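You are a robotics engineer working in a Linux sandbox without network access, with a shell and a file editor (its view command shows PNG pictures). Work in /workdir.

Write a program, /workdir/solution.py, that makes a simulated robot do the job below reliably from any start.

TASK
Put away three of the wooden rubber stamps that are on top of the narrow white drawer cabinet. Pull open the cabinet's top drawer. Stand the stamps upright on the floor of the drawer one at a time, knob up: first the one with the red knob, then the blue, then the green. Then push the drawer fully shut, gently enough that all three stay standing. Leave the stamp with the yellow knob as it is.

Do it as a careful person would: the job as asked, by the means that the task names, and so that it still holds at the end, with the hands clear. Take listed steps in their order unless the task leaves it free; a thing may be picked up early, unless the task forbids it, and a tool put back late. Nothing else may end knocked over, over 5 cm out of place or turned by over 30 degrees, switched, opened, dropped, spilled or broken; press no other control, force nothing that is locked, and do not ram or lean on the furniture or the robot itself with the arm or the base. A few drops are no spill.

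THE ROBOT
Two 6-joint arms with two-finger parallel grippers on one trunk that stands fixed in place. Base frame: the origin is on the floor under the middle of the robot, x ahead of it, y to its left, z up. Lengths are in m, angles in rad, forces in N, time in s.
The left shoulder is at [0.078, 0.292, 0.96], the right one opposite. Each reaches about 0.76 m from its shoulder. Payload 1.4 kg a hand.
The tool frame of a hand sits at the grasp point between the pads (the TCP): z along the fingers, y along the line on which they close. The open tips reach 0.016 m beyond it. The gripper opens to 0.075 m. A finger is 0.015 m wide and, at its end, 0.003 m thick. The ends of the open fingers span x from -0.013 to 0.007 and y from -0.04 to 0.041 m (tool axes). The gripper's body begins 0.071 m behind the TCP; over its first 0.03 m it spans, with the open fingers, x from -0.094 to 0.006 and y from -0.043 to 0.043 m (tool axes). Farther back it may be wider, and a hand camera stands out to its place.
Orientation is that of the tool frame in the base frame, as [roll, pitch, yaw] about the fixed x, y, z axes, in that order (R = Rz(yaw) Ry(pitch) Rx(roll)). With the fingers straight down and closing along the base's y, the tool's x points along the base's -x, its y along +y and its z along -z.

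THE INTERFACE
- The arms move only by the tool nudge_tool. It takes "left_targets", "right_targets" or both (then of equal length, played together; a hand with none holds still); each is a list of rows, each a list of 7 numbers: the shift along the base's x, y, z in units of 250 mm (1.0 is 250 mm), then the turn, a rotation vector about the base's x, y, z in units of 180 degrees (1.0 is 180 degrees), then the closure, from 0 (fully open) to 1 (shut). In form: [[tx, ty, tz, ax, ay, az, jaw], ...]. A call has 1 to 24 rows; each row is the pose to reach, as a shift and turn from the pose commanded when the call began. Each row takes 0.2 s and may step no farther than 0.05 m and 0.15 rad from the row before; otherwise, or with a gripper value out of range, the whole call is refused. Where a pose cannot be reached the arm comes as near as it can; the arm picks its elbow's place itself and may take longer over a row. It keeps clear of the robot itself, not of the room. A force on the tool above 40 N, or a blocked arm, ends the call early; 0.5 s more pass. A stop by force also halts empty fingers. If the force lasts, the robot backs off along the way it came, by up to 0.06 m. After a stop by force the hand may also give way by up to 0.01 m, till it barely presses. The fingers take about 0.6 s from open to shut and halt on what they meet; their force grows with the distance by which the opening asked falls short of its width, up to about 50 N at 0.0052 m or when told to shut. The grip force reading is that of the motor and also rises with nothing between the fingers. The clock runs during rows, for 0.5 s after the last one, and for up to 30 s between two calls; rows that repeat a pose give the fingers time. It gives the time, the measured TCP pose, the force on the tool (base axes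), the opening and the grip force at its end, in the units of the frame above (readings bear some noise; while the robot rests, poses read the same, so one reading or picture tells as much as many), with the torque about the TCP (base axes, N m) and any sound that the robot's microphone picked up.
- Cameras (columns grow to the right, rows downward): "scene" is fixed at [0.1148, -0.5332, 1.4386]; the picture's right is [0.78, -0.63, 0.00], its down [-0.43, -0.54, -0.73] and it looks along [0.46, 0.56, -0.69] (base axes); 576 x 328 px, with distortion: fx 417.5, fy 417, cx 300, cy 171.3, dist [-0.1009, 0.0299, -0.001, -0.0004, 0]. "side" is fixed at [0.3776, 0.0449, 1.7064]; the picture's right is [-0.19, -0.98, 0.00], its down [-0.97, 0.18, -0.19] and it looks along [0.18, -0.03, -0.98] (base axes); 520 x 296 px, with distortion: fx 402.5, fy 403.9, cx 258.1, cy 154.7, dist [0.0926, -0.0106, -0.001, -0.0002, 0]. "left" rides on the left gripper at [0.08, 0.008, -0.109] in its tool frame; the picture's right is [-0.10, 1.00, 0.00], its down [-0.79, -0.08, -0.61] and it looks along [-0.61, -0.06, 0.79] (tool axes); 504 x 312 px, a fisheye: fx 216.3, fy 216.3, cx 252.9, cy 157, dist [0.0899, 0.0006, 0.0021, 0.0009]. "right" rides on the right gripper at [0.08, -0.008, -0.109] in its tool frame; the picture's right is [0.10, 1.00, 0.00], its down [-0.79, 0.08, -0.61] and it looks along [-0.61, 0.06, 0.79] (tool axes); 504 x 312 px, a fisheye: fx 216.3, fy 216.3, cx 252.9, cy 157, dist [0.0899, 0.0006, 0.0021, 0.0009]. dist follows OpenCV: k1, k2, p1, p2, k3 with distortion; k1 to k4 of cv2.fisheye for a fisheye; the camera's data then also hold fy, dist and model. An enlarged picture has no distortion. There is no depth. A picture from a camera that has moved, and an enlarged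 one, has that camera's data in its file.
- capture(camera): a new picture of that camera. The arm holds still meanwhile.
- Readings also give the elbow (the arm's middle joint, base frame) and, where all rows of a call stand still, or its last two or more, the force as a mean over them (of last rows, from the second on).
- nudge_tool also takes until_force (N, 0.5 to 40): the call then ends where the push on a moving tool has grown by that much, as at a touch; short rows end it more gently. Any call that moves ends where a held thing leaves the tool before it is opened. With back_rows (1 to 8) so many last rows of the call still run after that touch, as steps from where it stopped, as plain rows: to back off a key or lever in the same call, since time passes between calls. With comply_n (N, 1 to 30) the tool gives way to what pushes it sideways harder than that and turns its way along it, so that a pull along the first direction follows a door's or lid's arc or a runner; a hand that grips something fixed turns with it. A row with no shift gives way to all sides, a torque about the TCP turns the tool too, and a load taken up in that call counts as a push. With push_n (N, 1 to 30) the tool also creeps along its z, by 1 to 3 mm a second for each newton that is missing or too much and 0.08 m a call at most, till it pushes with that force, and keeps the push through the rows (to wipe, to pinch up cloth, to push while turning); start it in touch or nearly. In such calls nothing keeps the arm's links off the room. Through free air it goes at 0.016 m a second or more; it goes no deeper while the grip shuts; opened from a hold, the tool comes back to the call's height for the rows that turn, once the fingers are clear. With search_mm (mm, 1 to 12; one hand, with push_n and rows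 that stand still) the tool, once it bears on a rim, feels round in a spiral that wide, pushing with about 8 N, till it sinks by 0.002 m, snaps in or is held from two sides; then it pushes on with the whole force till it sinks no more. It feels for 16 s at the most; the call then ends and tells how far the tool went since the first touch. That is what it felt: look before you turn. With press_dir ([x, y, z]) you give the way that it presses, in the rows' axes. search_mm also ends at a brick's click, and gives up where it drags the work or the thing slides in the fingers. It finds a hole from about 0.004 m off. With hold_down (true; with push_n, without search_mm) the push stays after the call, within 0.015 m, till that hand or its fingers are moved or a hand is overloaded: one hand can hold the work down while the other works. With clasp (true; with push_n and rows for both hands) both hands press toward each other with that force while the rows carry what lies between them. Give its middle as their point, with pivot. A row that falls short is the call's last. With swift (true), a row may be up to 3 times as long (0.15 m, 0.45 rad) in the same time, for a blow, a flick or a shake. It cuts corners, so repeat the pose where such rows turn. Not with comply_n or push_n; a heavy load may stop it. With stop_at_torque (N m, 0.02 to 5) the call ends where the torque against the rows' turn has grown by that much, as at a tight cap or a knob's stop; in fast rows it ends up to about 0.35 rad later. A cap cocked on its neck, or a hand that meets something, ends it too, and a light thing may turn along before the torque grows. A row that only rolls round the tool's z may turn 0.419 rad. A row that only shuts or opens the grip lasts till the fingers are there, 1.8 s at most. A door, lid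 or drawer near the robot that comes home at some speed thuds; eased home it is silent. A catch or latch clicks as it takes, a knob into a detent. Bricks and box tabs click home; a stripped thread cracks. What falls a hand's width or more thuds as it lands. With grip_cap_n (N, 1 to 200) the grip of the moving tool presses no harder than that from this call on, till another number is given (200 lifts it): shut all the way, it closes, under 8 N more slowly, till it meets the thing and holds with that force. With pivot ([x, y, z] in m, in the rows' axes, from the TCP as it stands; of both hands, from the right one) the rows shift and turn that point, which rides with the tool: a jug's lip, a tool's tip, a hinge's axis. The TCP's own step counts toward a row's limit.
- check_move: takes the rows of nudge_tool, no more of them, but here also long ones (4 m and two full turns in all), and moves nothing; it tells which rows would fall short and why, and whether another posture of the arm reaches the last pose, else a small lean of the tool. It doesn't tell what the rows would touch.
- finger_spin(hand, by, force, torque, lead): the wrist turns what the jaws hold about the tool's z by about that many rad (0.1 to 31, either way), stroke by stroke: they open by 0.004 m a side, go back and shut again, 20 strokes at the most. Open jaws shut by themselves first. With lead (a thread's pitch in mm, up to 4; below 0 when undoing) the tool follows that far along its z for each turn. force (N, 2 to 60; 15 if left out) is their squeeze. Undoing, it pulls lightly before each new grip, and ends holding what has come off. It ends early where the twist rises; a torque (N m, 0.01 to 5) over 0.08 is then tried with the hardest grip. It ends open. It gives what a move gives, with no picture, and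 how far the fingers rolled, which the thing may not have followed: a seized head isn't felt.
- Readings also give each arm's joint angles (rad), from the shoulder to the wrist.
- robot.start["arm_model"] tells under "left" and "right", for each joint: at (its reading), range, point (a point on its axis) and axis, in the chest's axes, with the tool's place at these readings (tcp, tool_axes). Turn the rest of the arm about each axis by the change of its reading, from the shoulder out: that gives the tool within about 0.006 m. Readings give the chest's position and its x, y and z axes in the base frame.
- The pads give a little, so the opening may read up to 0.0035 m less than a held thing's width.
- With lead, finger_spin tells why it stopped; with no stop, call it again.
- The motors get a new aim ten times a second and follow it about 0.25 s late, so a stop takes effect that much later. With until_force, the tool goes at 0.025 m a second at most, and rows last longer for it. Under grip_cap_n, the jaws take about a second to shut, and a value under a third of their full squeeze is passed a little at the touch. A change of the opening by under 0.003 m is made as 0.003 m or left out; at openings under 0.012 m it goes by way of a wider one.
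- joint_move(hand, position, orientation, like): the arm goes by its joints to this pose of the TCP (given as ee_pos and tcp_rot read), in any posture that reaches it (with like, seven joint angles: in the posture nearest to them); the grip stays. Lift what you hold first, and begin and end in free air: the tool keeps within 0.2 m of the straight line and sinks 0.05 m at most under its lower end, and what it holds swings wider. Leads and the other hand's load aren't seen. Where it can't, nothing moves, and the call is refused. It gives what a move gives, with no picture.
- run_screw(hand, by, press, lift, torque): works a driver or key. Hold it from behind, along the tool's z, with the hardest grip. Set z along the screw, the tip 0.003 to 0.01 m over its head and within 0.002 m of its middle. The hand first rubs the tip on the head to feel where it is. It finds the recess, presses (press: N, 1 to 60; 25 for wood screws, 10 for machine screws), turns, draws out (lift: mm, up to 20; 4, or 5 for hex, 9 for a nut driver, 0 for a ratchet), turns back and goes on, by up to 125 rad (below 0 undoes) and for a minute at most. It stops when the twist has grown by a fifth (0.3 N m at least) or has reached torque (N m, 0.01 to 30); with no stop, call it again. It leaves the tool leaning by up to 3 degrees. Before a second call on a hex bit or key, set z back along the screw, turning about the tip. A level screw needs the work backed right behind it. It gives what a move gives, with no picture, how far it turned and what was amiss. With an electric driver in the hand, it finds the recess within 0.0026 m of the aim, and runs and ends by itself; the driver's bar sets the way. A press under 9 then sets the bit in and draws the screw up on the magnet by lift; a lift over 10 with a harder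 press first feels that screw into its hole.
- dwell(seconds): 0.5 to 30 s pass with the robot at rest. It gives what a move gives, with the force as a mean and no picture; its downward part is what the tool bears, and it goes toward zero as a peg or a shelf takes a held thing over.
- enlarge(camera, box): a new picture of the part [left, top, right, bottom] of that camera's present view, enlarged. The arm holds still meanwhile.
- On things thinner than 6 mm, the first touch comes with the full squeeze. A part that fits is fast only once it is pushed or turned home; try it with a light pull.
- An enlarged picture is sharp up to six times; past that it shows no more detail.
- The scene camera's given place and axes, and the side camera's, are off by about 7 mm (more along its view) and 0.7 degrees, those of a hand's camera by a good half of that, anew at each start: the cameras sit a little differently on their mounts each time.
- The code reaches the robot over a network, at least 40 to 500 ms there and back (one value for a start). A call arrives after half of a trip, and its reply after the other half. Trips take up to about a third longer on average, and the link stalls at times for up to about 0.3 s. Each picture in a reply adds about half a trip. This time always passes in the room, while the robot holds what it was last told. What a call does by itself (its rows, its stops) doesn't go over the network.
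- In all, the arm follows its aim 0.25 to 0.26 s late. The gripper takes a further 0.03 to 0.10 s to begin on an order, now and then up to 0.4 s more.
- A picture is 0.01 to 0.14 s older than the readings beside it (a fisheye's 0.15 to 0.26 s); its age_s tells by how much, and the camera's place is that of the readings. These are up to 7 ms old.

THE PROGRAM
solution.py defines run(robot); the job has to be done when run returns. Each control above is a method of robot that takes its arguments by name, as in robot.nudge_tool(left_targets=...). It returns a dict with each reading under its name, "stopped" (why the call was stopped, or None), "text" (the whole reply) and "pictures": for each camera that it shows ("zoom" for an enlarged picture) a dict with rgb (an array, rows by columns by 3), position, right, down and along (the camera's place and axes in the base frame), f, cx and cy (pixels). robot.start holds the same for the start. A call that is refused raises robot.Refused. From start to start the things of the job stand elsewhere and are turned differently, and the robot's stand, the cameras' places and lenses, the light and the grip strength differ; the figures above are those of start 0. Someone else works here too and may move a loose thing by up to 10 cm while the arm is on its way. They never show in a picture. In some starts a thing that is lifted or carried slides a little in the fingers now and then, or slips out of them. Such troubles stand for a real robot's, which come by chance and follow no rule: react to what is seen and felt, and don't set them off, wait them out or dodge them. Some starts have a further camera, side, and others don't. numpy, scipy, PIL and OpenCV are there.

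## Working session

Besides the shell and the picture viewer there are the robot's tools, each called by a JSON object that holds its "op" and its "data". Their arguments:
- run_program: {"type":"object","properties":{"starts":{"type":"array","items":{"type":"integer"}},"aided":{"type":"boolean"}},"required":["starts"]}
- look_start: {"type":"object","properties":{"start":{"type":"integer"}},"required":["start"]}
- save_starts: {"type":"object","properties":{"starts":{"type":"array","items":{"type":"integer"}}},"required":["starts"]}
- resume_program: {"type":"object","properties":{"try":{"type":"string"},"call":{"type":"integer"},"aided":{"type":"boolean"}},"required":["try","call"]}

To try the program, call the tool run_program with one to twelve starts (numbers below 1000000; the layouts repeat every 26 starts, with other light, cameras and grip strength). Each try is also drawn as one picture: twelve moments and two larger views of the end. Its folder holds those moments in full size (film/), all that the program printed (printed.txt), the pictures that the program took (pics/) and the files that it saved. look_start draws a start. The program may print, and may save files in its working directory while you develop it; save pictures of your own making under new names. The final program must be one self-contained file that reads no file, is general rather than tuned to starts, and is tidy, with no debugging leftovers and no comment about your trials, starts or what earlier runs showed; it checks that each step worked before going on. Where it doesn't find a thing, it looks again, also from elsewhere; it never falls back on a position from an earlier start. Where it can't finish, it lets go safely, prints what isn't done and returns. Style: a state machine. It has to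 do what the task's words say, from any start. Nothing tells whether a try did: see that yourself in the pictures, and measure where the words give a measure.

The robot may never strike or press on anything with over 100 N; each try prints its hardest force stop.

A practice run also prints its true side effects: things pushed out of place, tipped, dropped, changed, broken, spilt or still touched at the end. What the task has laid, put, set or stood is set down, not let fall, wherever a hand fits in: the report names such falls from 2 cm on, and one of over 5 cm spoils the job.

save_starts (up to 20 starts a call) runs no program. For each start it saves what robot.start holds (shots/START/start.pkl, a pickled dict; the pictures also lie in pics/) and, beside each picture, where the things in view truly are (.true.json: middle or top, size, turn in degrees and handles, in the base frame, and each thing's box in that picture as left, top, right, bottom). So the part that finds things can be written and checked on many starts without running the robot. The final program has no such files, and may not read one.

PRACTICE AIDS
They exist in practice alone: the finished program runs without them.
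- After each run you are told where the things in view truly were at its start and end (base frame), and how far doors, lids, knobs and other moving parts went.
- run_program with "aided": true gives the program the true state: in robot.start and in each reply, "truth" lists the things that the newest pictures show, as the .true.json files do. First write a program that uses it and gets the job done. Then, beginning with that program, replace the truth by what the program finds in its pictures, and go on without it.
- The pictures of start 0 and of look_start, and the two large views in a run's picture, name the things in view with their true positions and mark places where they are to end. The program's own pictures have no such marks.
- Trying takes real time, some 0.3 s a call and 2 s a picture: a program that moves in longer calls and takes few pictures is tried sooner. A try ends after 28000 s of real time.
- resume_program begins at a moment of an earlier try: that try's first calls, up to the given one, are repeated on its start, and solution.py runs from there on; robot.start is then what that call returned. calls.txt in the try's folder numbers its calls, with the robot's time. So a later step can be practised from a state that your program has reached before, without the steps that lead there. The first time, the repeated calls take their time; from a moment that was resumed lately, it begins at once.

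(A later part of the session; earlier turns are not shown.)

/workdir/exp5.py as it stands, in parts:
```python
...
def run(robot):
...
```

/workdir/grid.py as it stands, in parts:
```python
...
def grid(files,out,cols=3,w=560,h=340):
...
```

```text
truly, at the end (base frame, m): top drawer middle [0.45, 0.08, 0.537], slid to 0.265 (shut 0.0, open 0.315); thanks stamp middle [0.679, 0.166, 0.648], turned -47.0 degrees; top drawer inside top [0.523, 0.08, 0.516], turned -90.0 degrees; for you stamp middle [0.616, 0.135, 0.648], turned -83.0 degrees; hello stamp middle [0.65, -0.03, 0.648], turned -9.0 degrees; green-backed scouring sponge middle [0.53, 0.325, 0.756]; paint pot lid middle [0.67, 0.335, 0.776], turned -90.0 degrees; paint pot middle [0.67, 0.335, 0.76], turned -90.0 degrees; paint brush middle [0.58, 0.396, 0.745], turned 3.0 degrees; congrats stamp middle [0.757, 0.08, 0.648], turned -90.0 degrees; rinsing jar middle [0.77, 0.335, 0.782], turned -90.0 degrees; wooden gift tag middle [0.41, 0.455, 0.741], turned -85.0 degrees; wooden plaque middle [0.54, 0.485, 0.743], turned -86.0 degrees; gold ink pad lid middle [0.74, 0.467, 0.755], turned to -0.0 degrees (shut 0.0, open 120.0); gold ink pad middle [0.744, 0.467, 0.746], turned -90.0 degrees; cup of clean water middle [0.837, 0.388, 0.77], turned -90.0 degrees
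truly, parts that move: top drawer slides from 0 (shut) to 315 (open) mm: 0 at the start, 0 to 265 on the way, 265 at the end; second drawer slides from 0 (shut) to 315 (open) mm: 0 at the start, 0 to 0 on the way, 0 at the end; gold ink pad lid turns from 0 (shut) to 120 (open) degrees: -0 at the start, -0 to -0 on the way, -0 at the end; third drawer slides from 0 (shut) to 315 (open) mm: 0 at the start, 0 to 0 on the way, 0 at the end; fourth drawer slides from 0 (shut) to 315 (open) mm: 0 at the start, 0 to 0 on the way, 0 at the end
.427, 0.0795, 0.5493] rot [-2.375, 0.412, -1.183] F [5.7, 1.1, 0.3] w 0.0116 54.8 []
loosen right t 41.8 p [0.4206, 0.0782, 0.5454] rot [-2.396, 0.415, -1.199] F [1.6, 2.1, -2.5] w 0.0269 0.7 []
turn right t 43.3 p [0.4206, 0.0835, 0.5526] rot [-3.033, 0.55, -1.507] F [-4.9, -4.0, 5.2] w 0.0269 0.1 []
grip right t 44.9 p [0.4231, 0.0838, 0.5532] rot [-3.038, 0.555, -1.539] F [-3.0, -0.7, 2.6] w 0.0116 55.2 []
pull right t 48.1 p [0.2884, 0.0867, 0.5535] rot [-2.993, 0.581, -1.517] F [4.2, 0.4, -0.3] w 0.0116 55.4 []
open right t 49.5 p [0.2765, 0.0841, 0.5503] rot [-3.018, 0.564, -1.513] F [0.2, 1.2, -1.1] w 0.0377 0.8 []
up right t 50.5 p [0.2604, 0.0459, 0.5913] rot [-3.051, 0.543, -1.524] F [0.3, 2.0, -5.9] w 0.0377 0.1 []
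rest right t 51.3 p [0.2603, 0.0457, 0.5911] rot [-3.051, 0.541, -1.523] F [1.5, 1.5, -3.8] w 0.0377 0.0 []
up right t 52.8 p [0.2899, 0.045, 0.7101] rot [-3.059, 0.536, -1.529] F [0.3, 2.6, -3.7] w 0.0377 0.1 []
 right t 55.6 p [0.5207, 0.0466, 0.8317] rot [3.14, 0.546, -2.864] F [1.4, 1.3, -0.1] w 0.0748 0.0 []
rest right t 56.4 p [0.5207, 0.0466, 0.8315] rot [3.14, 0.546, -2.862] F [-3.1, -2.6, 1.0] w 0.0748 0.0 []
 right t 58.1 p [0.5485, 0.0728, 0.6584] rot [3.139, 0.846, -2.901] F [-7.6, -7.8, 5.1] w 0.0204 0.0 []
rest right t 58.9 p [0.549, 0.0734, 0.6593] rot [3.138, 0.848, -2.901] F [-4.1, -4.1, 2.2] w 0.0204 0.2 []
 right t 60.5 p [0.551, 0.0825, 0.5908] rot [3.136, 0.885, -2.885] F [-8.5, -8.4, 7.9] w 0.0204 0.0 []
rest right t 61.2 p [0.5513, 0.0828, 0.5913] rot [3.136, 0.887, -2.885] F [-3.8, -4.5, 3.9] w 0.0204 0.0 []
 right t 63.1 p [0.5136, 0.0401, 0.8059] rot [-3.119, 0.688, -2.854] F [2.5, 3.0, -2.1] w 0.0748 0.1 []
 right t 65.9 p [0.3293, -0.331, 0.9541] rot [3.14, 0.169, 3.128] F [1.9, 0.9, -1.9] w 0.0748 0.1 []
 left t 68.3 p [0.5168, 0.1213, 0.8235] rot [-3.133, 0.522, 2.88] F [-7.2, 3.4, 0.9] w 0.0751 0.0 []
rest left t 69.1 p [0.517, 0.1212, 0.8236] rot [-3.133, 0.523, 2.882] F [-4.2, 1.7, 1.0] w 0.0751 0.0 []
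 left t 70.8 p [0.5468, 0.0821, 0.657] rot [-3.138, 0.868, 2.877] F [-3.4, 2.2, 3.4] w 0.0207 0.0 []
rest left t 71.6 p [0.5469, 0.0819, 0.6571] rot [-3.14, 0.869, 2.877] F [-4.3, 2.3, 2.6] w 0.0207 0.1 []
 left t 73.1 p [0.5519, 0.078, 0.5927] rot [3.136, 0.871, 2.876] F [-4.6, 2.1, 5.8] w 0.0207 0.1 []
rest left t 73.9 p [0.552, 0.078, 0.5929] rot [3.136, 0.873, 2.876] F [-2.3, 1.2, 3.6] w 0.0207 0.0 []
 left t 75.8 p [0.5138, 0.1209, 0.81] rot [3.133, 0.691, 2.885] F [0.6, -0.8, -3.0] w 0.0751 0.1 []

start 8: the program ran to its end; ended at 89 s after 70 calls; force stops 2, the hardest at 45 N; side effects: none; picture: runs/007_start8/film.png
truly, at the start (base frame, m): top drawer middle [0.715, 0.08, 0.537], slid to 0.0 (shut 0.0, open 0.315); thanks stamp middle [0.665, 0.193, 0.648], turned 175.0 degrees; for you stamp middle [0.617, 0.136, 0.648], turned 58.0 degrees; hello stamp middle [0.638, 0.002, 0.648], turned -101.0 degrees; green-backed scouring sponge middle [0.53, 0.325, 0.756]; wooden gift tag middle [0.41, 0.455, 0.741], turned -85.0 degrees; paint brush middle [0.58, 0.396, 0.745], turned 3.0 degrees; wooden plaque middle [0.54, 0.485, 0.743], turned -86.0 degrees; paint pot lid middle [0.67, 0.335, 0.776], turned -90.0 degrees; wooden gift tag middle [0.415, 0.55, 0.741], turned -96.0 degrees; paint pot middle [0.67, 0.335, 0.76], turned -90.0 degrees; eraser middle [0.55, 0.61, 0.745], turned -22.0 degrees; rinsing jar middle [0.77, 0.335, 0.782], turned -90.0 degrees; gold ink pad lid middle [0.74, 0.467, 0.755], turned to -0.0 degrees (shut 0.0, open 120.0); gold ink pad middle [0.744, 0.467, 0.746], turned -90.0 degrees; paper folding stick middle [0.435, 0.675, 0.743], turned -4.0 degrees
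truly, at the end (base frame, m): top drawer middle [0.715, 0.08, 0.537], slid to 0.0 (shut 0.0, open 0.315); thanks stamp middle [0.665, 0.193, 0.648], turned 175.0 degrees; for you stamp middle [0.617, 0.136, 0.648], turned 58.0 degrees; hello stamp middle [0.638, 0.002, 0.648], turned -101.0 degrees; green-backed scouring sponge middle [0.53, 0.325, 0.756]; paint pot lid middle [0.67, 0.335, 0.776], turned -90.0 degrees; paint pot middle [0.67, 0.335, 0.76], turned -90.0 degrees; congrats stamp middle [0.737, 0.08, 0.648], turned -90.0 degrees; paint brush middle [0.58, 0.396, 0.745], turned 3.0 degrees; rinsing jar middle [0.77, 0.335, 0.782], turned -90.0 degrees; wooden gift tag middle [0.41, 0.455, 0.741], turned -85.0 degrees; wooden plaque middle [0.54, 0.485, 0.743], turned -86.0 degrees; gold ink pad lid middle [0.74, 0.467, 0.755], turned to -0.0 degrees (shut 0.0, open 120.0); gold ink pad middle [0.744, 0.467, 0.746], turned -90.0 degrees; cup of clean water middle [0.837, 0.388, 0.77], turned -90.0 degrees; second drawer middle [0.715, 0.08, 0.441], slid to 0.0 (shut 0.0, open 0.315)
truly, parts that move: top drawer slides from 0 (shut) to 315 (open) mm: 0 at the start, 0 to 0 on the way, 0 at the end; gold ink pad lid turns from 0 (shut) to 120 (open) degrees: -0 at the start, -0 to -0 on the way, -0 at the end; second drawer slides from 0 (shut) to 315 (open) mm: 0 at the start, 0 to 0 on the way, 0 at the end; third drawer slides from 0 (shut) to 315 (open) mm: 0 at the start, 0 to 0 on the way, 0 at the end; fourth drawer slides from 0 (shut) to 315 (open) mm: 0 at the start, 0 to 0 on the way, 0 at the end
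0 p [0.3978, 0.0441, 0.5716] rot [-2.543, 0.328, -1.316] F [2.0, 2.2, -4.5] w 0.0 43.6 []
loosen right t 49.3 p [0.3977, 0.0439, 0.5722] rot [-2.543, 0.328, -1.316] F [1.9, 1.9, -4.4] w 0.026 0.0 []
turn right t 51.1 p [0.4035, 0.0528, 0.5844] rot [-3.115, 0.428, -1.532] F [-1.9, -1.3, 0.9] w 0.026 0.0 []
grip right t 52.4 p [0.4033, 0.0527, 0.5842] rot [-3.121, 0.431, -1.538] F [-3.2, -2.3, 3.6] w 0.0 43.9 []
pull right t 55.7 p [0.25, 0.0435, 0.5739] rot [3.133, 0.41, -1.552] F [2.5, 2.2, -6.0] w 0.0 43.5 []
open right t 57.3 p [0.2499, 0.0433, 0.5738] rot [3.135, 0.408, -1.55] F [1.5, 0.3, -4.4] w 0.0381 0.0 []
up right t 58.4 p [0.2517, 0.0258, 0.6313] rot [-3.133, 0.419, -1.546] F [0.5, 2.6, -4.1] w 0.0381 0.1 []
rest right t 59.4 p [0.2516, 0.0257, 0.6313] rot [-3.133, 0.419, -1.548] F [0.9, 2.5, -2.6] w 0.0381 0.1 []
up right t 61.3 p [0.2796, 0.0224, 0.7499] rot [-3.142, 0.407, -1.55] F [-2.1, -1.5, -2.6] w 0.0381 0.0 []
 right t 64.2 p [0.5178, 0.0461, 0.8275] rot [3.141, 0.541, -2.864] F [-6.0, -5.1, -0.9] w 0.075 0.0 []
rest right t 65.2 p [0.5183, 0.0452, 0.828] rot [-3.138, 0.541, -2.866] F [-8.7, -7.1, -0.1] w 0.075 0.1 []
 right t 67.5 p [0.5514, 0.0757, 0.6588] rot [3.135, 0.864, -2.902] F [-1.2, 0.1, 3.4] w 0.0205 0.0 []
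rest right t 68.4 p [0.5515, 0.0769, 0.6597] rot [3.131, 0.869, -2.902] F [-1.3, -2.0, 2.4] w 0.0205 0.1 []
 right t 70.4 p [0.5527, 0.0822, 0.5948] rot [3.128, 0.885, -2.899] F [0.7, -0.1, -0.4] w 0.0205 0.0 []
rest right t 71.4 p [0.5526, 0.0819, 0.5945] rot [3.131, 0.885, -2.894] F [-2.8, -1.7, 2.8] w 0.0205 0.1 []
 right t 73.8 p [0.513, 0.0387, 0.8065] rot [-3.119, 0.677, -2.848] F [-3.7, -3.9, -1.2] w 0.0746 0.0 []
 right t 76.8 p [0.3306, -0.3321, 0.9512] rot [-3.14, 0.173, 3.129] F [-3.4, 1.4, -3.3] w 0.0746 0.0 []
 left t 79.2 p [0.5165, 0.1225, 0.8244] rot [-3.138, 0.52, 2.88] F [-6.8, 2.4, 1.7] w 0.075 0.1 []
rest left t 80.1 p [0.5164, 0.122, 0.8245] rot [-3.138, 0.52, 2.878] F [-5.4, 2.3, 1.5] w 0.075 0.1 []
 left t 82.2 p [0.5484, 0.0802, 0.6575] rot [3.14, 0.864, 2.878] F [-5.0, 2.9, 4.4] w 0.0198 0.1 []
rest left t 83.2 p [0.5501, 0.0794, 0.659] rot [3.141, 0.869, 2.88] F [-2.2, 3.5, 3.4] w 0.0198 0.0 []
 left t 85.3 p [0.5487, 0.0792, 0.5898] rot [-3.138, 0.875, 2.885] F [-5.4, 2.7, 6.2] w 0.0198 0.1 []
rest left t 86.3 p [0.5493, 0.0791, 0.5902] rot [-3.138, 0.876, 2.885] F [-2.2, 1.1, 3.7] w 0.0198 0.0 []
 left t 88.6 p [0.5155, 0.1209, 0.81] rot [3.131, 0.691, 2.878] F [-0.5, 0.6, -3.1] w 0.0748 0.0 []

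start 10: the program ran to its end; ended at 80 s after 70 calls; force stops 0; side effects: none; picture: runs/007_start10/film.png
truly, at the start (base frame, m): top drawer middle [0.665, 0.03, 0.537], slid to 0.0 (shut 0.0, open 0.315); thanks stamp middle [0.611, 0.093, 0.648], turned 95.0 degrees; for you stamp middle [0.644, 0.02, 0.648], turned -76.0 degrees; hello stamp middle [0.596, -0.066, 0.648], turned -165.0 degrees; green-backed scouring sponge middle [0.48, 0.275, 0.756]; paint brush middle [0.53, 0.346, 0.745], turned 3.0 degrees; paint pot lid middle [0.62, 0.285, 0.776], turned -90.0 degrees; wooden gift tag middle [0.36, 0.405, 0.741], turned -85.0 degrees; paint pot middle [0.62, 0.285, 0.76], turned -90.0 degrees; wooden plaque middle [0.49, 0.435, 0.743], turned -86.0 degrees; wooden gift tag middle [0.365, 0.5, 0.741], turned -96.0 degrees; rinsing jar middle [0.72, 0.285, 0.782], turned -90.0 degrees; gold ink pad lid middle [0.69, 0.417, 0.755], turned to -0.0 degrees (shut 0.0, open 120.0); gold ink pad middle [0.694, 0.417, 0.746], turned -90.0 degrees; eraser middle [0.5, 0.56, 0.745], turned -22.0 degrees; cup of clean water middle [0.787, 0.338, 0.77], turned -90.0 degrees
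truly, at the end (base frame, m): top drawer middle [0.428, 0.03, 0.537], slid to 0.2361 (shut 0.0, open 0.315); thanks stamp middle [0.611, 0.093, 0.648], turned 95.0 degrees; top drawer inside top [0.502, 0.03, 0.516], turned -90.0 degrees; for you stamp middle [0.644, 0.02, 0.648], turned -76.0 degrees; hello stamp middle [0.596, -0.066, 0.648], turned -165.0 degrees; green-backed scouring sponge middle [0.48, 0.275, 0.756]; paint pot lid middle [0.62, 0.285, 0.776], turned -90.0 degrees; paint pot middle [0.62, 0.285, 0.76], turned -90.0 degrees; paint brush middle [0.53, 0.346, 0.745], turned 3.0 degrees; congrats stamp middle [0.714, 0.03, 0.648], turned -90.0 degrees; rinsing jar middle [0.72, 0.285, 0.782], turned -90.0 degrees; wooden gift tag middle [0.36, 0.405, 0.741], turned -85.0 degrees; wooden plaque middle [0.49, 0.435, 0.743], turned -86.0 degrees; gold ink pad lid middle [0.69, 0.417, 0.755], turned to -0.0 degrees (shut 0.0, open 120.0); gold ink pad middle [0.694, 0.417, 0.746], turned -90.0 degrees; cup of clean water middle [0.787, 0.338, 0.77], turned -90.0 degrees
truly, parts that move: top drawer slides from 0 (shut) to 315 (open) mm: 0 at the start, 0 to 249.2 on the way, 236.1 at the end; gold ink pad lid turns from 0 (shut) to 120 (open) degrees: -0 at the start, -0 to -0 on the way, -0 at the end; second drawer slides from 0 (shut) to 315 (open) mm: 0 at the start, 0 to 0 on the way, 0 at the end; third drawer slides from 0 (shut) to 315 (open) mm: 0 at the start, 0 to 0 on the way, 0 at the end; fourth drawer slides from 0 (shut) to 315 (open) mm: 0 at the start, 0 to 0 on the way, 0 at the end
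 0.5501] rot [-2.368, 0.424, -1.201] F [3.6, -0.3, 0.3] w 0.0118 57.2 []
loosen right t 44.4 p [0.3721, 0.0281, 0.547] rot [-2.389, 0.419, -1.209] F [2.0, -1.4, -3.2] w 0.0269 0.5 []
turn right t 46.1 p [0.3747, 0.0311, 0.5466] rot [-3.012, 0.55, -1.497] F [-0.8, -1.0, -0.6] w 0.0269 0.5 []
grip right t 47.4 p [0.3779, 0.0319, 0.5477] rot [-3.009, 0.552, -1.523] F [-0.1, -1.0, -0.7] w 0.0118 57.1 []
pull right t 50.4 p [0.2552, 0.0318, 0.5478] rot [-2.997, 0.556, -1.522] F [2.9, -0.4, 0.1] w 0.0118 57.0 []
open right t 51.9 p [0.2435, 0.0308, 0.5458] rot [-3.03, 0.552, -1.517] F [1.6, 1.0, -0.8] w 0.0378 0.5 []
up right t 52.8 p [0.2434, 0.0302, 0.5462] rot [-3.027, 0.553, -1.515] F [1.7, 2.1, -3.7] w 0.0378 0.9 []
rest right t 53.6 p [0.2433, 0.0301, 0.5461] rot [-3.027, 0.553, -1.515] F [1.9, 1.4, -3.7] w 0.0378 0.1 []
up right t 54.8 p [0.2433, 0.0301, 0.5461] rot [-3.027, 0.553, -1.515] F [1.4, 1.6, -3.1] w 0.0378 0.4 []
 right t 57.7 p [0.4589, -0.0101, 0.817] rot [3.121, 0.506, -2.875] F [-2.1, -0.8, -2.0] w 0.075 0.1 []
rest right t 58.5 p [0.4588, -0.0103, 0.817] rot [3.121, 0.506, -2.875] F [-0.1, 1.2, -1.1] w 0.075 0.0 []
 right t 60.5 p [0.4999, 0.0279, 0.6658] rot [3.127, 0.873, -2.896] F [-4.6, -4.8, 4.9] w 0.0202 0.0 []
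rest right t 61.4 p [0.5012, 0.0289, 0.6669] rot [3.125, 0.876, -2.899] F [-2.4, -2.2, 2.5] w 0.0202 0.0 []
 right t 63.1 p [0.4988, 0.0293, 0.5901] rot [-3.14, 0.876, -2.88] F [-5.3, -4.3, 6.3] w 0.0202 0.1 []
rest right t 64.0 p [0.4991, 0.0303, 0.5907] rot [3.141, 0.88, -2.882] F [-1.3, -1.8, 3.9] w 0.0202 0.0 []
 right t 66.2 p [0.4667, -0.0113, 0.8084] rot [-3.112, 0.689, -2.855] F [0.5, 0.7, -3.7] w 0.0748 0.0 []
 right t 68.9 p [0.3286, -0.3295, 0.9512] rot [3.131, 0.169, 3.126] F [-1.6, 0.3, -2.2] w 0.0748 0.2 []
 left t 71.3 p [0.4669, 0.0737, 0.8249] rot [-3.136, 0.512, 2.873] F [1.7, -0.3, 0.8] w 0.075 0.1 []
rest left t 72.2 p [0.468, 0.0732, 0.8249] rot [-3.135, 0.517, 2.875] F [-2.7, 2.1, 1.5] w 0.075 0.0 []
 left t 74.1 p [0.4963, 0.0288, 0.6599] rot [-3.138, 0.867, 2.881] F [-1.9, 2.9, 4.6] w 0.0202 0.0 []
rest left t 75.0 p [0.4965, 0.0287, 0.6601] rot [-3.138, 0.869, 2.881] F [-1.0, 2.0, 2.3] w 0.0202 0.0 []
 left t 76.8 p [0.5004, 0.0291, 0.5886] rot [3.14, 0.873, 2.878] F [-2.3, 1.4, 4.7] w 0.0202 0.0 []
rest left t 77.6 p [0.5004, 0.0291, 0.5886] rot [3.14, 0.873, 2.878] F [-2.0, 0.7, 3.9] w 0.0202 0.1 []
 left t 79.8 p [0.4664, 0.0724, 0.8098] rot [3.124, 0.693, 2.878] F [1.0, -1.3, -3.0] w 0.0745 0.0 []

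start 15: the program ran to its end; ended at 83 s after 70 calls; force stops 0; side effects: none; picture: runs/007_start15/film.png
truly, at the start (base frame, m): top drawer middle [0.665, 0.03, 0.537], slid to 0.0 (shut 0.0, open 0.315); thanks stamp middle [0.585, 0.113, 0.648], turned 80.0 degrees; for you stamp middle [0.599, 0.05, 0.648], turned 42.0 degrees; hello stamp middle [0.641, -0.089, 0.648], turned -170.0 degrees; green-backed scouring sponge middle [0.48, 0.275, 0.756]; wooden gift tag middle [0.36, 0.405, 0.741], turned -85.0 degrees; paint brush middle [0.53, 0.346, 0.745], turned 3.0 degrees; paint pot lid middle [0.62, 0.285, 0.776], turned -90.0 degrees; wooden plaque middle [0.49, 0.435, 0.743], turned -86.0 degrees; paint pot middle [0.62, 0.285, 0.76], turned -90.0 degrees; wooden gift tag middle [0.365, 0.5, 0.741], turned -96.0 degrees; rinsing jar middle [0.72, 0.285, 0.782], turned -90.0 degrees; eraser middle [0.5, 0.56, 0.745], turned -22.0 degrees; gold ink pad lid middle [0.69, 0.417, 0.755], turned to -0.0 degrees (shut 0.0, open 120.0); gold ink pad middle [0.694, 0.417, 0.746], turned -90.0 degrees; paper folding stick middle [0.385, 0.625, 0.743], turned -4.0 degrees
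truly, at the end (base frame, m): top drawer middle [0.447, 0.03, 0.537], slid to 0.2179 (shut 0.0, open 0.315); thanks stamp middle [0.585, 0.113, 0.648], turned 80.0 degrees; top drawer inside top [0.52, 0.03, 0.516], turned -90.0 degrees; for you stamp middle [0.599, 0.05, 0.648], turned 42.0 degrees; hello stamp middle [0.641, -0.089, 0.648], turned -170.0 degrees; green-backed scouring sponge middle [0.48, 0.275, 0.756]; paint pot lid middle [0.62, 0.285, 0.776], turned -90.0 degrees; paint pot middle [0.62, 0.285, 0.76], turned -90.0 degrees; paint brush middle [0.53, 0.346, 0.745], turned 3.0 degrees; congrats stamp middle [0.708, 0.03, 0.648], turned -90.0 degrees; rinsing jar middle [0.72, 0.285, 0.782], turned -90.0 degrees; wooden gift tag middle [0.36, 0.405, 0.741], turned -85.0 degrees; wooden plaque middle [0.49, 0.435, 0.743], turned -86.0 degrees; gold ink pad lid middle [0.69, 0.417, 0.755], turned to -0.0 degrees (shut 0.0, open 120.0); second drawer middle [0.665, 0.03, 0.441], slid to 0.0 (shut 0.0, open 0.315); cup of clean water middle [0.787, 0.338, 0.77], turned -90.0 degrees
truly, parts that move: top drawer slides from 0 (shut) to 315 (open) mm: 0 at the start, 0 to 249 on the way, 217.9 at the end; gold ink pad lid turns from 0 (shut) to 120 (open) degrees: -0 at the start, -0 to -0 on the way, -0 at the end; second drawer slides from 0 (shut) to 315 (open) mm: 0 at the start, 0 to 0 on the way, 0 at the end; third drawer slides from 0 (shut) to 315 (open) mm: 0 at the start, 0 to 0 on the way, 0 at the end; fourth drawer slides from 0 (shut) to 315 (open) mm: 0 at the start, 0 to 0 on the way, 0 at the end
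, 0.5527] rot [-2.363, 0.449, -1.189] F [3.6, 0.3, -0.1] w 0.0112 54.9 []
loosen right t 46.6 p [0.3736, 0.0281, 0.5483] rot [-2.389, 0.436, -1.199] F [1.9, -0.3, -2.5] w 0.0264 0.0 []
turn right t 48.3 p [0.3696, 0.0291, 0.5457] rot [-3.028, 0.553, -1.501] F [-2.0, -0.9, -0.9] w 0.0264 0.2 []
grip right t 49.6 p [0.3731, 0.0302, 0.5467] rot [-3.007, 0.552, -1.465] F [0.0, -0.7, -0.2] w 0.0116 55.3 []
pull right t 52.7 p [0.2475, 0.0336, 0.5473] rot [-2.991, 0.566, -1.45] F [3.5, 1.0, 0.2] w 0.0116 55.2 []
open right t 54.2 p [0.2405, 0.0262, 0.5442] rot [-3.044, 0.546, -1.519] F [0.2, -0.1, -2.7] w 0.0376 0.1 []
up right t 55.2 p [0.2393, 0.0241, 0.5438] rot [-3.048, 0.543, -1.52] F [0.4, -0.3, -2.2] w 0.0376 0.1 []
rest right t 56.1 p [0.2392, 0.0241, 0.5438] rot [-3.048, 0.543, -1.52] F [1.1, 0.4, -2.7] w 0.0376 0.1 []
up right t 57.3 p [0.2392, 0.0239, 0.5458] rot [-3.049, 0.543, -1.52] F [0.8, -0.1, -4.2] w 0.0376 0.1 []
 right t 60.2 p [0.4677, -0.0029, 0.8257] rot [3.136, 0.538, -2.869] F [-4.0, -3.2, -0.7] w 0.0746 0.0 []
rest right t 61.1 p [0.4678, -0.0028, 0.8258] rot [3.136, 0.538, -2.871] F [-2.4, -1.7, -0.7] w 0.0746 0.1 []
 right t 63.1 p [0.4972, 0.0257, 0.6602] rot [-3.141, 0.852, -2.894] F [-3.0, -3.4, 3.2] w 0.0206 0.0 []
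rest right t 64.0 p [0.4971, 0.0257, 0.6602] rot [-3.141, 0.85, -2.894] F [-2.7, -2.7, 2.3] w 0.0206 0.1 []
 right t 65.9 p [0.5029, 0.031, 0.5924] rot [3.134, 0.885, -2.892] F [-3.2, -4.1, 5.6] w 0.0206 0.0 []
rest right t 66.8 p [0.503, 0.031, 0.5925] rot [3.134, 0.885, -2.892] F [-2.5, -3.7, 3.7] w 0.0206 0.1 []
 right t 69.0 p [0.4671, -0.0068, 0.8097] rot [-3.131, 0.696, -2.857] F [-1.9, -2.0, -0.5] w 0.075 0.1 []
 right t 71.9 p [0.3277, -0.3335, 0.953] rot [3.14, 0.173, 3.131] F [-4.6, 1.8, -3.9] w 0.075 0.1 []
 left t 74.5 p [0.4654, 0.0709, 0.8243] rot [-3.14, 0.518, 2.87] F [-0.6, 0.6, 1.5] w 0.075 0.1 []
rest left t 75.3 p [0.4659, 0.0707, 0.8245] rot [-3.14, 0.52, 2.869] F [-2.9, 2.4, 1.0] w 0.075 0.1 []
 left t 77.4 p [0.4982, 0.0304, 0.6604] rot [-3.131, 0.871, 2.892] F [0.0, 1.3, 4.3] w 0.0206 0.1 []
rest left t 78.3 p [0.4992, 0.0295, 0.6614] rot [-3.128, 0.876, 2.894] F [-0.6, 1.6, 2.4] w 0.0206 0.1 []
 left t 80.1 p [0.4999, 0.0287, 0.595] rot [-3.138, 0.869, 2.883] F [-4.3, 3.9, 9.9] w 0.0206 0.2 []
rest left t 81.0 p [0.4995, 0.0282, 0.5945] rot [3.14, 0.866, 2.878] F [-4.5, 4.1, 9.1] w 0.0206 0.1 []
 left t 83.3 p [0.4665, 0.0748, 0.8043] rot [3.13, 0.695, 2.873] F [0.1, -0.2, -2.7] w 0.0746 0.0 []

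start 21: the program ran to its end; ended at 93 s after 70 calls; force stops 0; side effects: none; picture: runs/007_start21/film.png
truly, at the start (base frame, m): top drawer middle [0.765, 0.03, 0.537], slid to 0.0 (shut 0.0, open 0.315); thanks stamp middle [0.684, 0.102, 0.648], turned -144.0 degrees; for you stamp middle [0.706, 0.043, 0.648], turned -146.0 degrees; hello stamp middle [0.67, -0.05, 0.648], turned -112.0 degrees; green-backed scouring sponge middle [0.58, 0.275, 0.756]; wooden gift tag middle [0.46, 0.405, 0.741], turned -85.0 degrees; paint brush middle [0.63, 0.346, 0.745], turned 3.0 degrees; paint pot lid middle [0.72, 0.285, 0.776], turned -90.0 degrees; wooden plaque middle [0.59, 0.435, 0.743], turned -86.0 degrees; wooden gift tag middle [0.465, 0.5, 0.741], turned -96.0 degrees; paint pot middle [0.72, 0.285, 0.76], turned -90.0 degrees
truly, at the end (base frame, m): top drawer middle [0.496, 0.03, 0.537], slid to 0.2683 (shut 0.0, open 0.315); thanks stamp middle [0.684, 0.102, 0.648], turned -144.0 degrees; top drawer inside top [0.57, 0.03, 0.516], turned -90.0 degrees; for you stamp middle [0.706, 0.043, 0.648], turned -146.0 degrees; hello stamp middle [0.67, -0.05, 0.648], turned -112.0 degrees; green-backed scouring sponge middle [0.58, 0.275, 0.756]; paint pot lid middle [0.72, 0.285, 0.776], turned -90.0 degrees; paint pot middle [0.72, 0.285, 0.76], turned -90.0 degrees; paint brush middle [0.63, 0.346, 0.745], turned 3.0 degrees; congrats stamp middle [0.847, 0.082, 0.648], turned -90.0 degrees; rinsing jar middle [0.82, 0.285, 0.782], turned -90.0 degrees; wooden gift tag middle [0.46, 0.405, 0.741], turned -85.0 degrees; wooden plaque middle [0.59, 0.435, 0.743], turned -86.0 degrees; gold ink pad lid middle [0.79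, 0.417, 0.755], turned to -0.0 degrees (shut 0.0, open 120.0); second drawer middle [0.765, 0.03, 0.441], slid to 0.0 (shut 0.0, open 0.315); gold ink pad middle [0.794, 0.417, 0.746], turned -90.0 degrees
truly, parts that move: top drawer slides from 0 (shut) to 315 (open) mm: 0 at the start, 0 to 268.3 on the way, 268.3 at the end; second drawer slides from 0 (shut) to 315 (open) mm: 0 at the start, 0 to 0 on the way, 0 at the end; gold ink pad lid turns from 0 (shut) to 120 (open) degrees: -0 at the start, -0 to -0 on the way, -0 at the end; third drawer slides from 0 (shut) to 315 (open) mm: 0 at the start, 0 to 0 on the way, 0 at the end; fourth drawer slides from 0 (shut) to 315 (open) mm: 0 at the start, 0 to 0 on the way, 0 at the end
514] rot [-2.354, 0.457, -1.201] F [4.7, 0.4, -0.9] w 0.0114 57.7 []
loosen right t 51.4 p [0.4738, 0.0299, 0.5482] rot [-2.374, 0.442, -1.206] F [1.0, 0.6, -3.3] w 0.0266 0.3 []
turn right t 53.2 p [0.472, 0.0311, 0.549] rot [-3.04, 0.55, -1.519] F [-7.9, -5.6, 6.8] w 0.0264 0.3 []
grip right t 54.6 p [0.4751, 0.0326, 0.5499] rot [-3.039, 0.561, -1.548] F [-3.6, -1.2, 1.9] w 0.0117 57.9 []
pull right t 58.0 p [0.3353, 0.0349, 0.5502] rot [-3.004, 0.567, -1.531] F [3.7, 3.1, 0.0] w 0.0117 58.3 []
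open right t 59.7 p [0.3237, 0.0289, 0.5465] rot [-3.04, 0.55, -1.532] F [0.5, 0.0, -1.4] w 0.0376 1.0 []
up right t 60.9 p [0.3134, -0.0029, 0.5924] rot [-3.051, 0.546, -1.529] F [1.0, 2.0, -4.6] w 0.0376 0.1 []
rest right t 61.9 p [0.3124, -0.0039, 0.5934] rot [-3.054, 0.543, -1.531] F [1.0, 0.6, -2.8] w 0.0376 0.0 []
up right t 63.9 p [0.3394, -0.0057, 0.7125] rot [-3.068, 0.534, -1.54] F [-1.0, 0.7, -3.4] w 0.0376 0.0 []
 right t 66.9 p [0.5732, -0.0024, 0.829] rot [-3.135, 0.548, -2.859] F [-12.7, -8.3, 0.2] w 0.0747 0.0 []
rest right t 67.9 p [0.5732, -0.0025, 0.8293] rot [-3.135, 0.548, -2.859] F [-9.3, -4.7, -0.3] w 0.0747 0.1 []
 right t 70.2 p [0.5968, 0.0231, 0.6555] rot [3.131, 0.848, -2.903] F [-8.6, -5.4, 4.6] w 0.0203 0.0 []
rest right t 71.2 p [0.5967, 0.0233, 0.6556] rot [3.131, 0.848, -2.901] F [-5.2, -4.2, 2.0] w 0.0203 0.1 []
 right t 73.3 p [0.6049, 0.034, 0.5957] rot [3.138, 0.895, -2.883] F [-9.9, -7.5, 8.1] w 0.0203 0.0 []
rest right t 74.3 p [0.6047, 0.035, 0.5962] rot [3.14, 0.897, -2.881] F [-3.7, -3.3, 3.3] w 0.0203 0.1 []
 right t 76.9 p [0.5599, -0.0111, 0.8045] rot [-3.119, 0.679, -2.864] F [-6.3, -4.2, -0.4] w 0.0745 0.1 []
 right t 79.9 p [0.3335, -0.3338, 0.955] rot [3.135, 0.173, 3.135] F [-0.4, 0.7, -2.5] w 0.0745 0.0 []
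 left t 82.7 p [0.5703, 0.0727, 0.8287] rot [-3.133, 0.529, 2.883] F [-11.7, 6.0, -0.4] w 0.075 0.0 []
rest left t 83.7 p [0.5704, 0.0723, 0.829] rot [-3.133, 0.531, 2.883] F [-7.4, 3.6, -0.1] w 0.075 0.0 []
 left t 86.0 p [0.5972, 0.0299, 0.6579] rot [3.137, 0.859, 2.876] F [-9.1, 5.1, 5.5] w 0.0198 0.0 []
rest left t 87.0 p [0.5986, 0.0287, 0.6593] rot [3.138, 0.864, 2.876] F [-4.1, 1.4, 2.8] w 0.0198 0.0 []
 left t 89.1 p [0.5979, 0.0303, 0.589] rot [-3.141, 0.875, 2.881] F [-7.8, 4.2, 5.3] w 0.0198 0.0 []
rest left t 90.1 p [0.5978, 0.0293, 0.5893] rot [-3.141, 0.876, 2.88] F [-3.5, 1.5, 3.8] w 0.0198 0.1 []
 left t 92.6 p [0.5647, 0.0688, 0.8068] rot [3.131, 0.684, 2.876] F [-5.5, 2.9, -0.2] w 0.075 0.1 []

start 26: the program ran to its end; ended at 74 s after 70 calls; force stops 0; side effects: none; picture: runs/007_start26/film.png
truly, at the start (base frame, m): top drawer middle [0.765, -0.02, 0.537], slid to 0.0 (shut 0.0, open 0.315); thanks stamp middle [0.733, 0.088, 0.648], turned -155.0 degrees; for you stamp middle [0.681, -0.015, 0.648], turned 4.0 degrees; hello stamp middle [0.701, -0.087, 0.648], turned -146.0 degrees; green-backed scouring sponge middle [0.58, 0.225, 0.756]; wooden gift tag middle [0.46, 0.355, 0.741], turned -85.0 degrees; paint brush middle [0.63, 0.296, 0.745], turned 3.0 degrees; wooden gift tag middle [0.465, 0.45, 0.741], turned -96.0 degrees; wooden plaque middle [0.59, 0.385, 0.743], turned -86.0 degrees; paint pot lid middle [0.72, 0.235, 0.776], turned -90.0 degrees
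truly, at the end (base frame, m): top drawer middle [0.498, -0.02, 0.537], slid to 0.267 (shut 0.0, open 0.315); thanks stamp middle [0.733, 0.088, 0.648], turned -155.0 degrees; top drawer inside top [0.571, -0.02, 0.516], turned -90.0 degrees; for you stamp middle [0.681, -0.015, 0.648], turned 4.0 degrees; hello stamp middle [0.701, -0.087, 0.648], turned -146.0 degrees; green-backed scouring sponge middle [0.58, 0.225, 0.756]; paint pot lid middle [0.72, 0.235, 0.776], turned -90.0 degrees; paint pot middle [0.72, 0.235, 0.76], turned -90.0 degrees; paint brush middle [0.63, 0.296, 0.745], turned 3.0 degrees; rinsing jar middle [0.82, 0.235, 0.782], turned -90.0 degrees; wooden gift tag middle [0.46, 0.355, 0.741], turned -85.0 degrees; congrats stamp middle [0.873, -0.02, 0.648], turned -90.0 degrees; wooden plaque middle [0.59, 0.385, 0.743], turned -86.0 degrees; second drawer middle [0.765, -0.02, 0.441], slid to 0.0 (shut 0.0, open 0.315); gold ink pad lid middle [0.79, 0.367, 0.755], turned to -0.0 degrees (shut 0.0, open 120.0); gold ink pad middle [0.794, 0.367, 0.746], turned -90.0 degrees
truly, parts that move: top drawer slides from 0 (shut) to 315 (open) mm: 0 at the start, 0 to 267 on the way, 267 at the end; second drawer slides from 0 (shut) to 315 (open) mm: 0 at the start, 0 to 0 on the way, 0 at the end; gold ink pad lid turns from 0 (shut) to 120 (open) degrees: -0 at the start, -0 to -0 on the way, -0 at the end; third drawer slides from 0 (shut) to 315 (open) mm: 0 at the start, 0 to 0 on the way, 0 at the end; fourth drawer slides from 0 (shut) to 315 (open) mm: 0 at the start, 0 to 0 on the way, 0 at the end
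405, -1.194] F [4.3, -0.4, 0.4] w 0.011 50.1 []
loosen right t 40.2 p [0.4725, -0.0195, 0.5476] rot [-2.386, 0.423, -1.201] F [1.2, 0.9, -2.4] w 0.0262 0.4 []
turn right t 41.8 p [0.4775, -0.0186, 0.5523] rot [-3.013, 0.547, -1.504] F [-5.5, -3.3, 5.7] w 0.0262 0.6 []
grip right t 43.1 p [0.4813, -0.0179, 0.5535] rot [-3.0, 0.549, -1.505] F [-3.7, -1.2, 4.2] w 0.011 50.0 []
pull right t 46.2 p [0.3454, -0.0219, 0.5532] rot [-2.951, 0.553, -1.489] F [4.3, -4.0, 2.6] w 0.011 50.1 []
open right t 47.6 p [0.3336, -0.0171, 0.5515] rot [-2.981, 0.552, -1.49] F [1.6, -0.4, 1.3] w 0.0372 0.9 []
up right t 48.6 p [0.3101, -0.0536, 0.5915] rot [-3.047, 0.541, -1.525] F [0.5, 1.7, -5.3] w 0.0372 0.0 []
rest right t 49.3 p [0.3097, -0.0546, 0.5918] rot [-3.051, 0.54, -1.529] F [-0.1, 0.7, -2.7] w 0.0372 0.1 []
up right t 50.8 p [0.3367, -0.0539, 0.7097] rot [-3.062, 0.534, -1.534] F [-0.3, 0.9, -3.2] w 0.0372 0.1 []
 right t 53.6 p [0.5714, -0.056, 0.8309] rot [-3.141, 0.548, -2.866] F [-10.7, -4.9, -0.2] w 0.0749 0.1 []
rest right t 54.5 p [0.5716, -0.0558, 0.8312] rot [3.141, 0.55, -2.866] F [-6.8, -3.2, 0.0] w 0.0749 0.1 []
 right t 56.1 p [0.6004, -0.0235, 0.6547] rot [-3.138, 0.846, -2.888] F [-7.4, -4.3, 4.9] w 0.0206 0.1 []
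rest right t 56.9 p [0.6004, -0.0233, 0.6548] rot [-3.138, 0.846, -2.888] F [-3.6, -3.1, 2.8] w 0.0206 0.0 []
 right t 58.4 p [0.5986, -0.0227, 0.5928] rot [3.133, 0.883, -2.892] F [-3.1, -2.6, 4.5] w 0.0206 0.1 []
rest right t 59.1 p [0.5986, -0.0227, 0.5929] rot [3.133, 0.883, -2.892] F [-3.4, -2.1, 3.9] w 0.0206 0.0 []
 right t 61.0 p [0.565, -0.056, 0.8088] rot [-3.126, 0.693, -2.868] F [-1.7, 0.3, -1.0] w 0.0749 0.2 []
 right t 63.6 p [0.3321, -0.331, 0.9559] rot [3.138, 0.172, 3.136] F [-4.9, 0.4, -4.1] w 0.0749 0.0 []
 left t 66.4 p [0.5725, 0.0161, 0.8324] rot [-3.128, 0.544, 2.885] F [-13.0, 8.1, -0.8] w 0.0749 0.2 []
rest left t 67.2 p [0.5725, 0.0157, 0.8327] rot [-3.128, 0.544, 2.885] F [-8.1, 5.2, 0.5] w 0.0749 0.1 []
 left t 68.9 p [0.5929, -0.0127, 0.6503] rot [3.136, 0.841, 2.882] F [-2.5, 2.5, 1.9] w 0.0197 0.0 []
rest left t 69.6 p [0.5929, -0.0133, 0.6509] rot [3.136, 0.845, 2.881] F [-4.6, 2.3, 2.4] w 0.0197 0.1 []
 left t 71.1 p [0.6059, -0.0233, 0.5974] rot [-3.131, 0.895, 2.889] F [-8.7, 6.0, 6.3] w 0.0197 0.0 []
rest left t 71.8 p [0.6059, -0.0234, 0.5976] rot [-3.131, 0.895, 2.889] F [-6.2, 4.1, 4.6] w 0.0197 0.1 []
 left t 73.7 p [0.5636, 0.0192, 0.8024] rot [3.119, 0.681, 2.857] F [4.8, -4.1, -3.3] w 0.0749 0.0 []
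```

```bash
cd /workdir; cat > ds.py <<'E'
import pickle,glob,numpy as np,os
def load(run):
    L=pickle.load(open(f'{run}/log.pkl','rb')); s=int(run.split('start')[1])
    st=pickle.load(open(f'shots/{s}/start.pkl','rb')); last=st; out=[]
    for tag,o in L:
        if 'left_ee_pos' in o: last=o
        if 'zoom' in o.get('pictures',{}):
            out.append(dict(tag=tag,pic=o['pictures']['zoom'],read=last,truth={t['name']:t for t in o['truth']},start=s,model=st['arm_model']))
    return out
def all7(): return {int(r.split('start')[1]):load(r) for r in sorted(glob.glob('runs/007_start*'))}
E
python3 - <<'E'
import ds,grid,cv2
D=ds.all7()
print([d['tag'] for d in D[3]], {k:v for k,v in D[3][0]['pic'].items() if k!='rgb'})
ims=[]
for s,idx in ((3,[0,1,2,3,4]),(6,[5,6,7,8,9]),(8,[3,4,8,9,10]),(21,[11,12,13,14,15]),(15,[3,7,12,16,17])):
    for i in idx:
        im=D[s][i]['pic']['rgb'][:,:,::-1].copy(); cv2.putText(im,f"{s} {D[s][i]['tag']}",(5,25),0,0.8,(0,255,255),2); ims.append(im)
grid.grid(ims,'v/g.png',5,360,360)
E
```

```text
['right:start', 'left:start', 'left:far', 'left:survey', 'left:pre', 'right:far', 'right:survey', 'right:pre', 'right:handle11', 'right:handle5', 'right:grip', 'right:handleopen', 'right:osurvey', 'right:above', 'right:low', 'left:osurvey', 'left:above', 'left:low'] {'position': array([ 0.2382, -0.1073,  1.05  ]), 'right': array([-0.1009,  0.9948,  0.0133]), 'down': array([0.7835, 0.0712, 0.6172]), 'along': array([ 0.6131,  0.0726, -0.7866]), 'f': 317.6, 'cx': 251.6, 'cy': 305.7, 'age_s': 0.224}
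```

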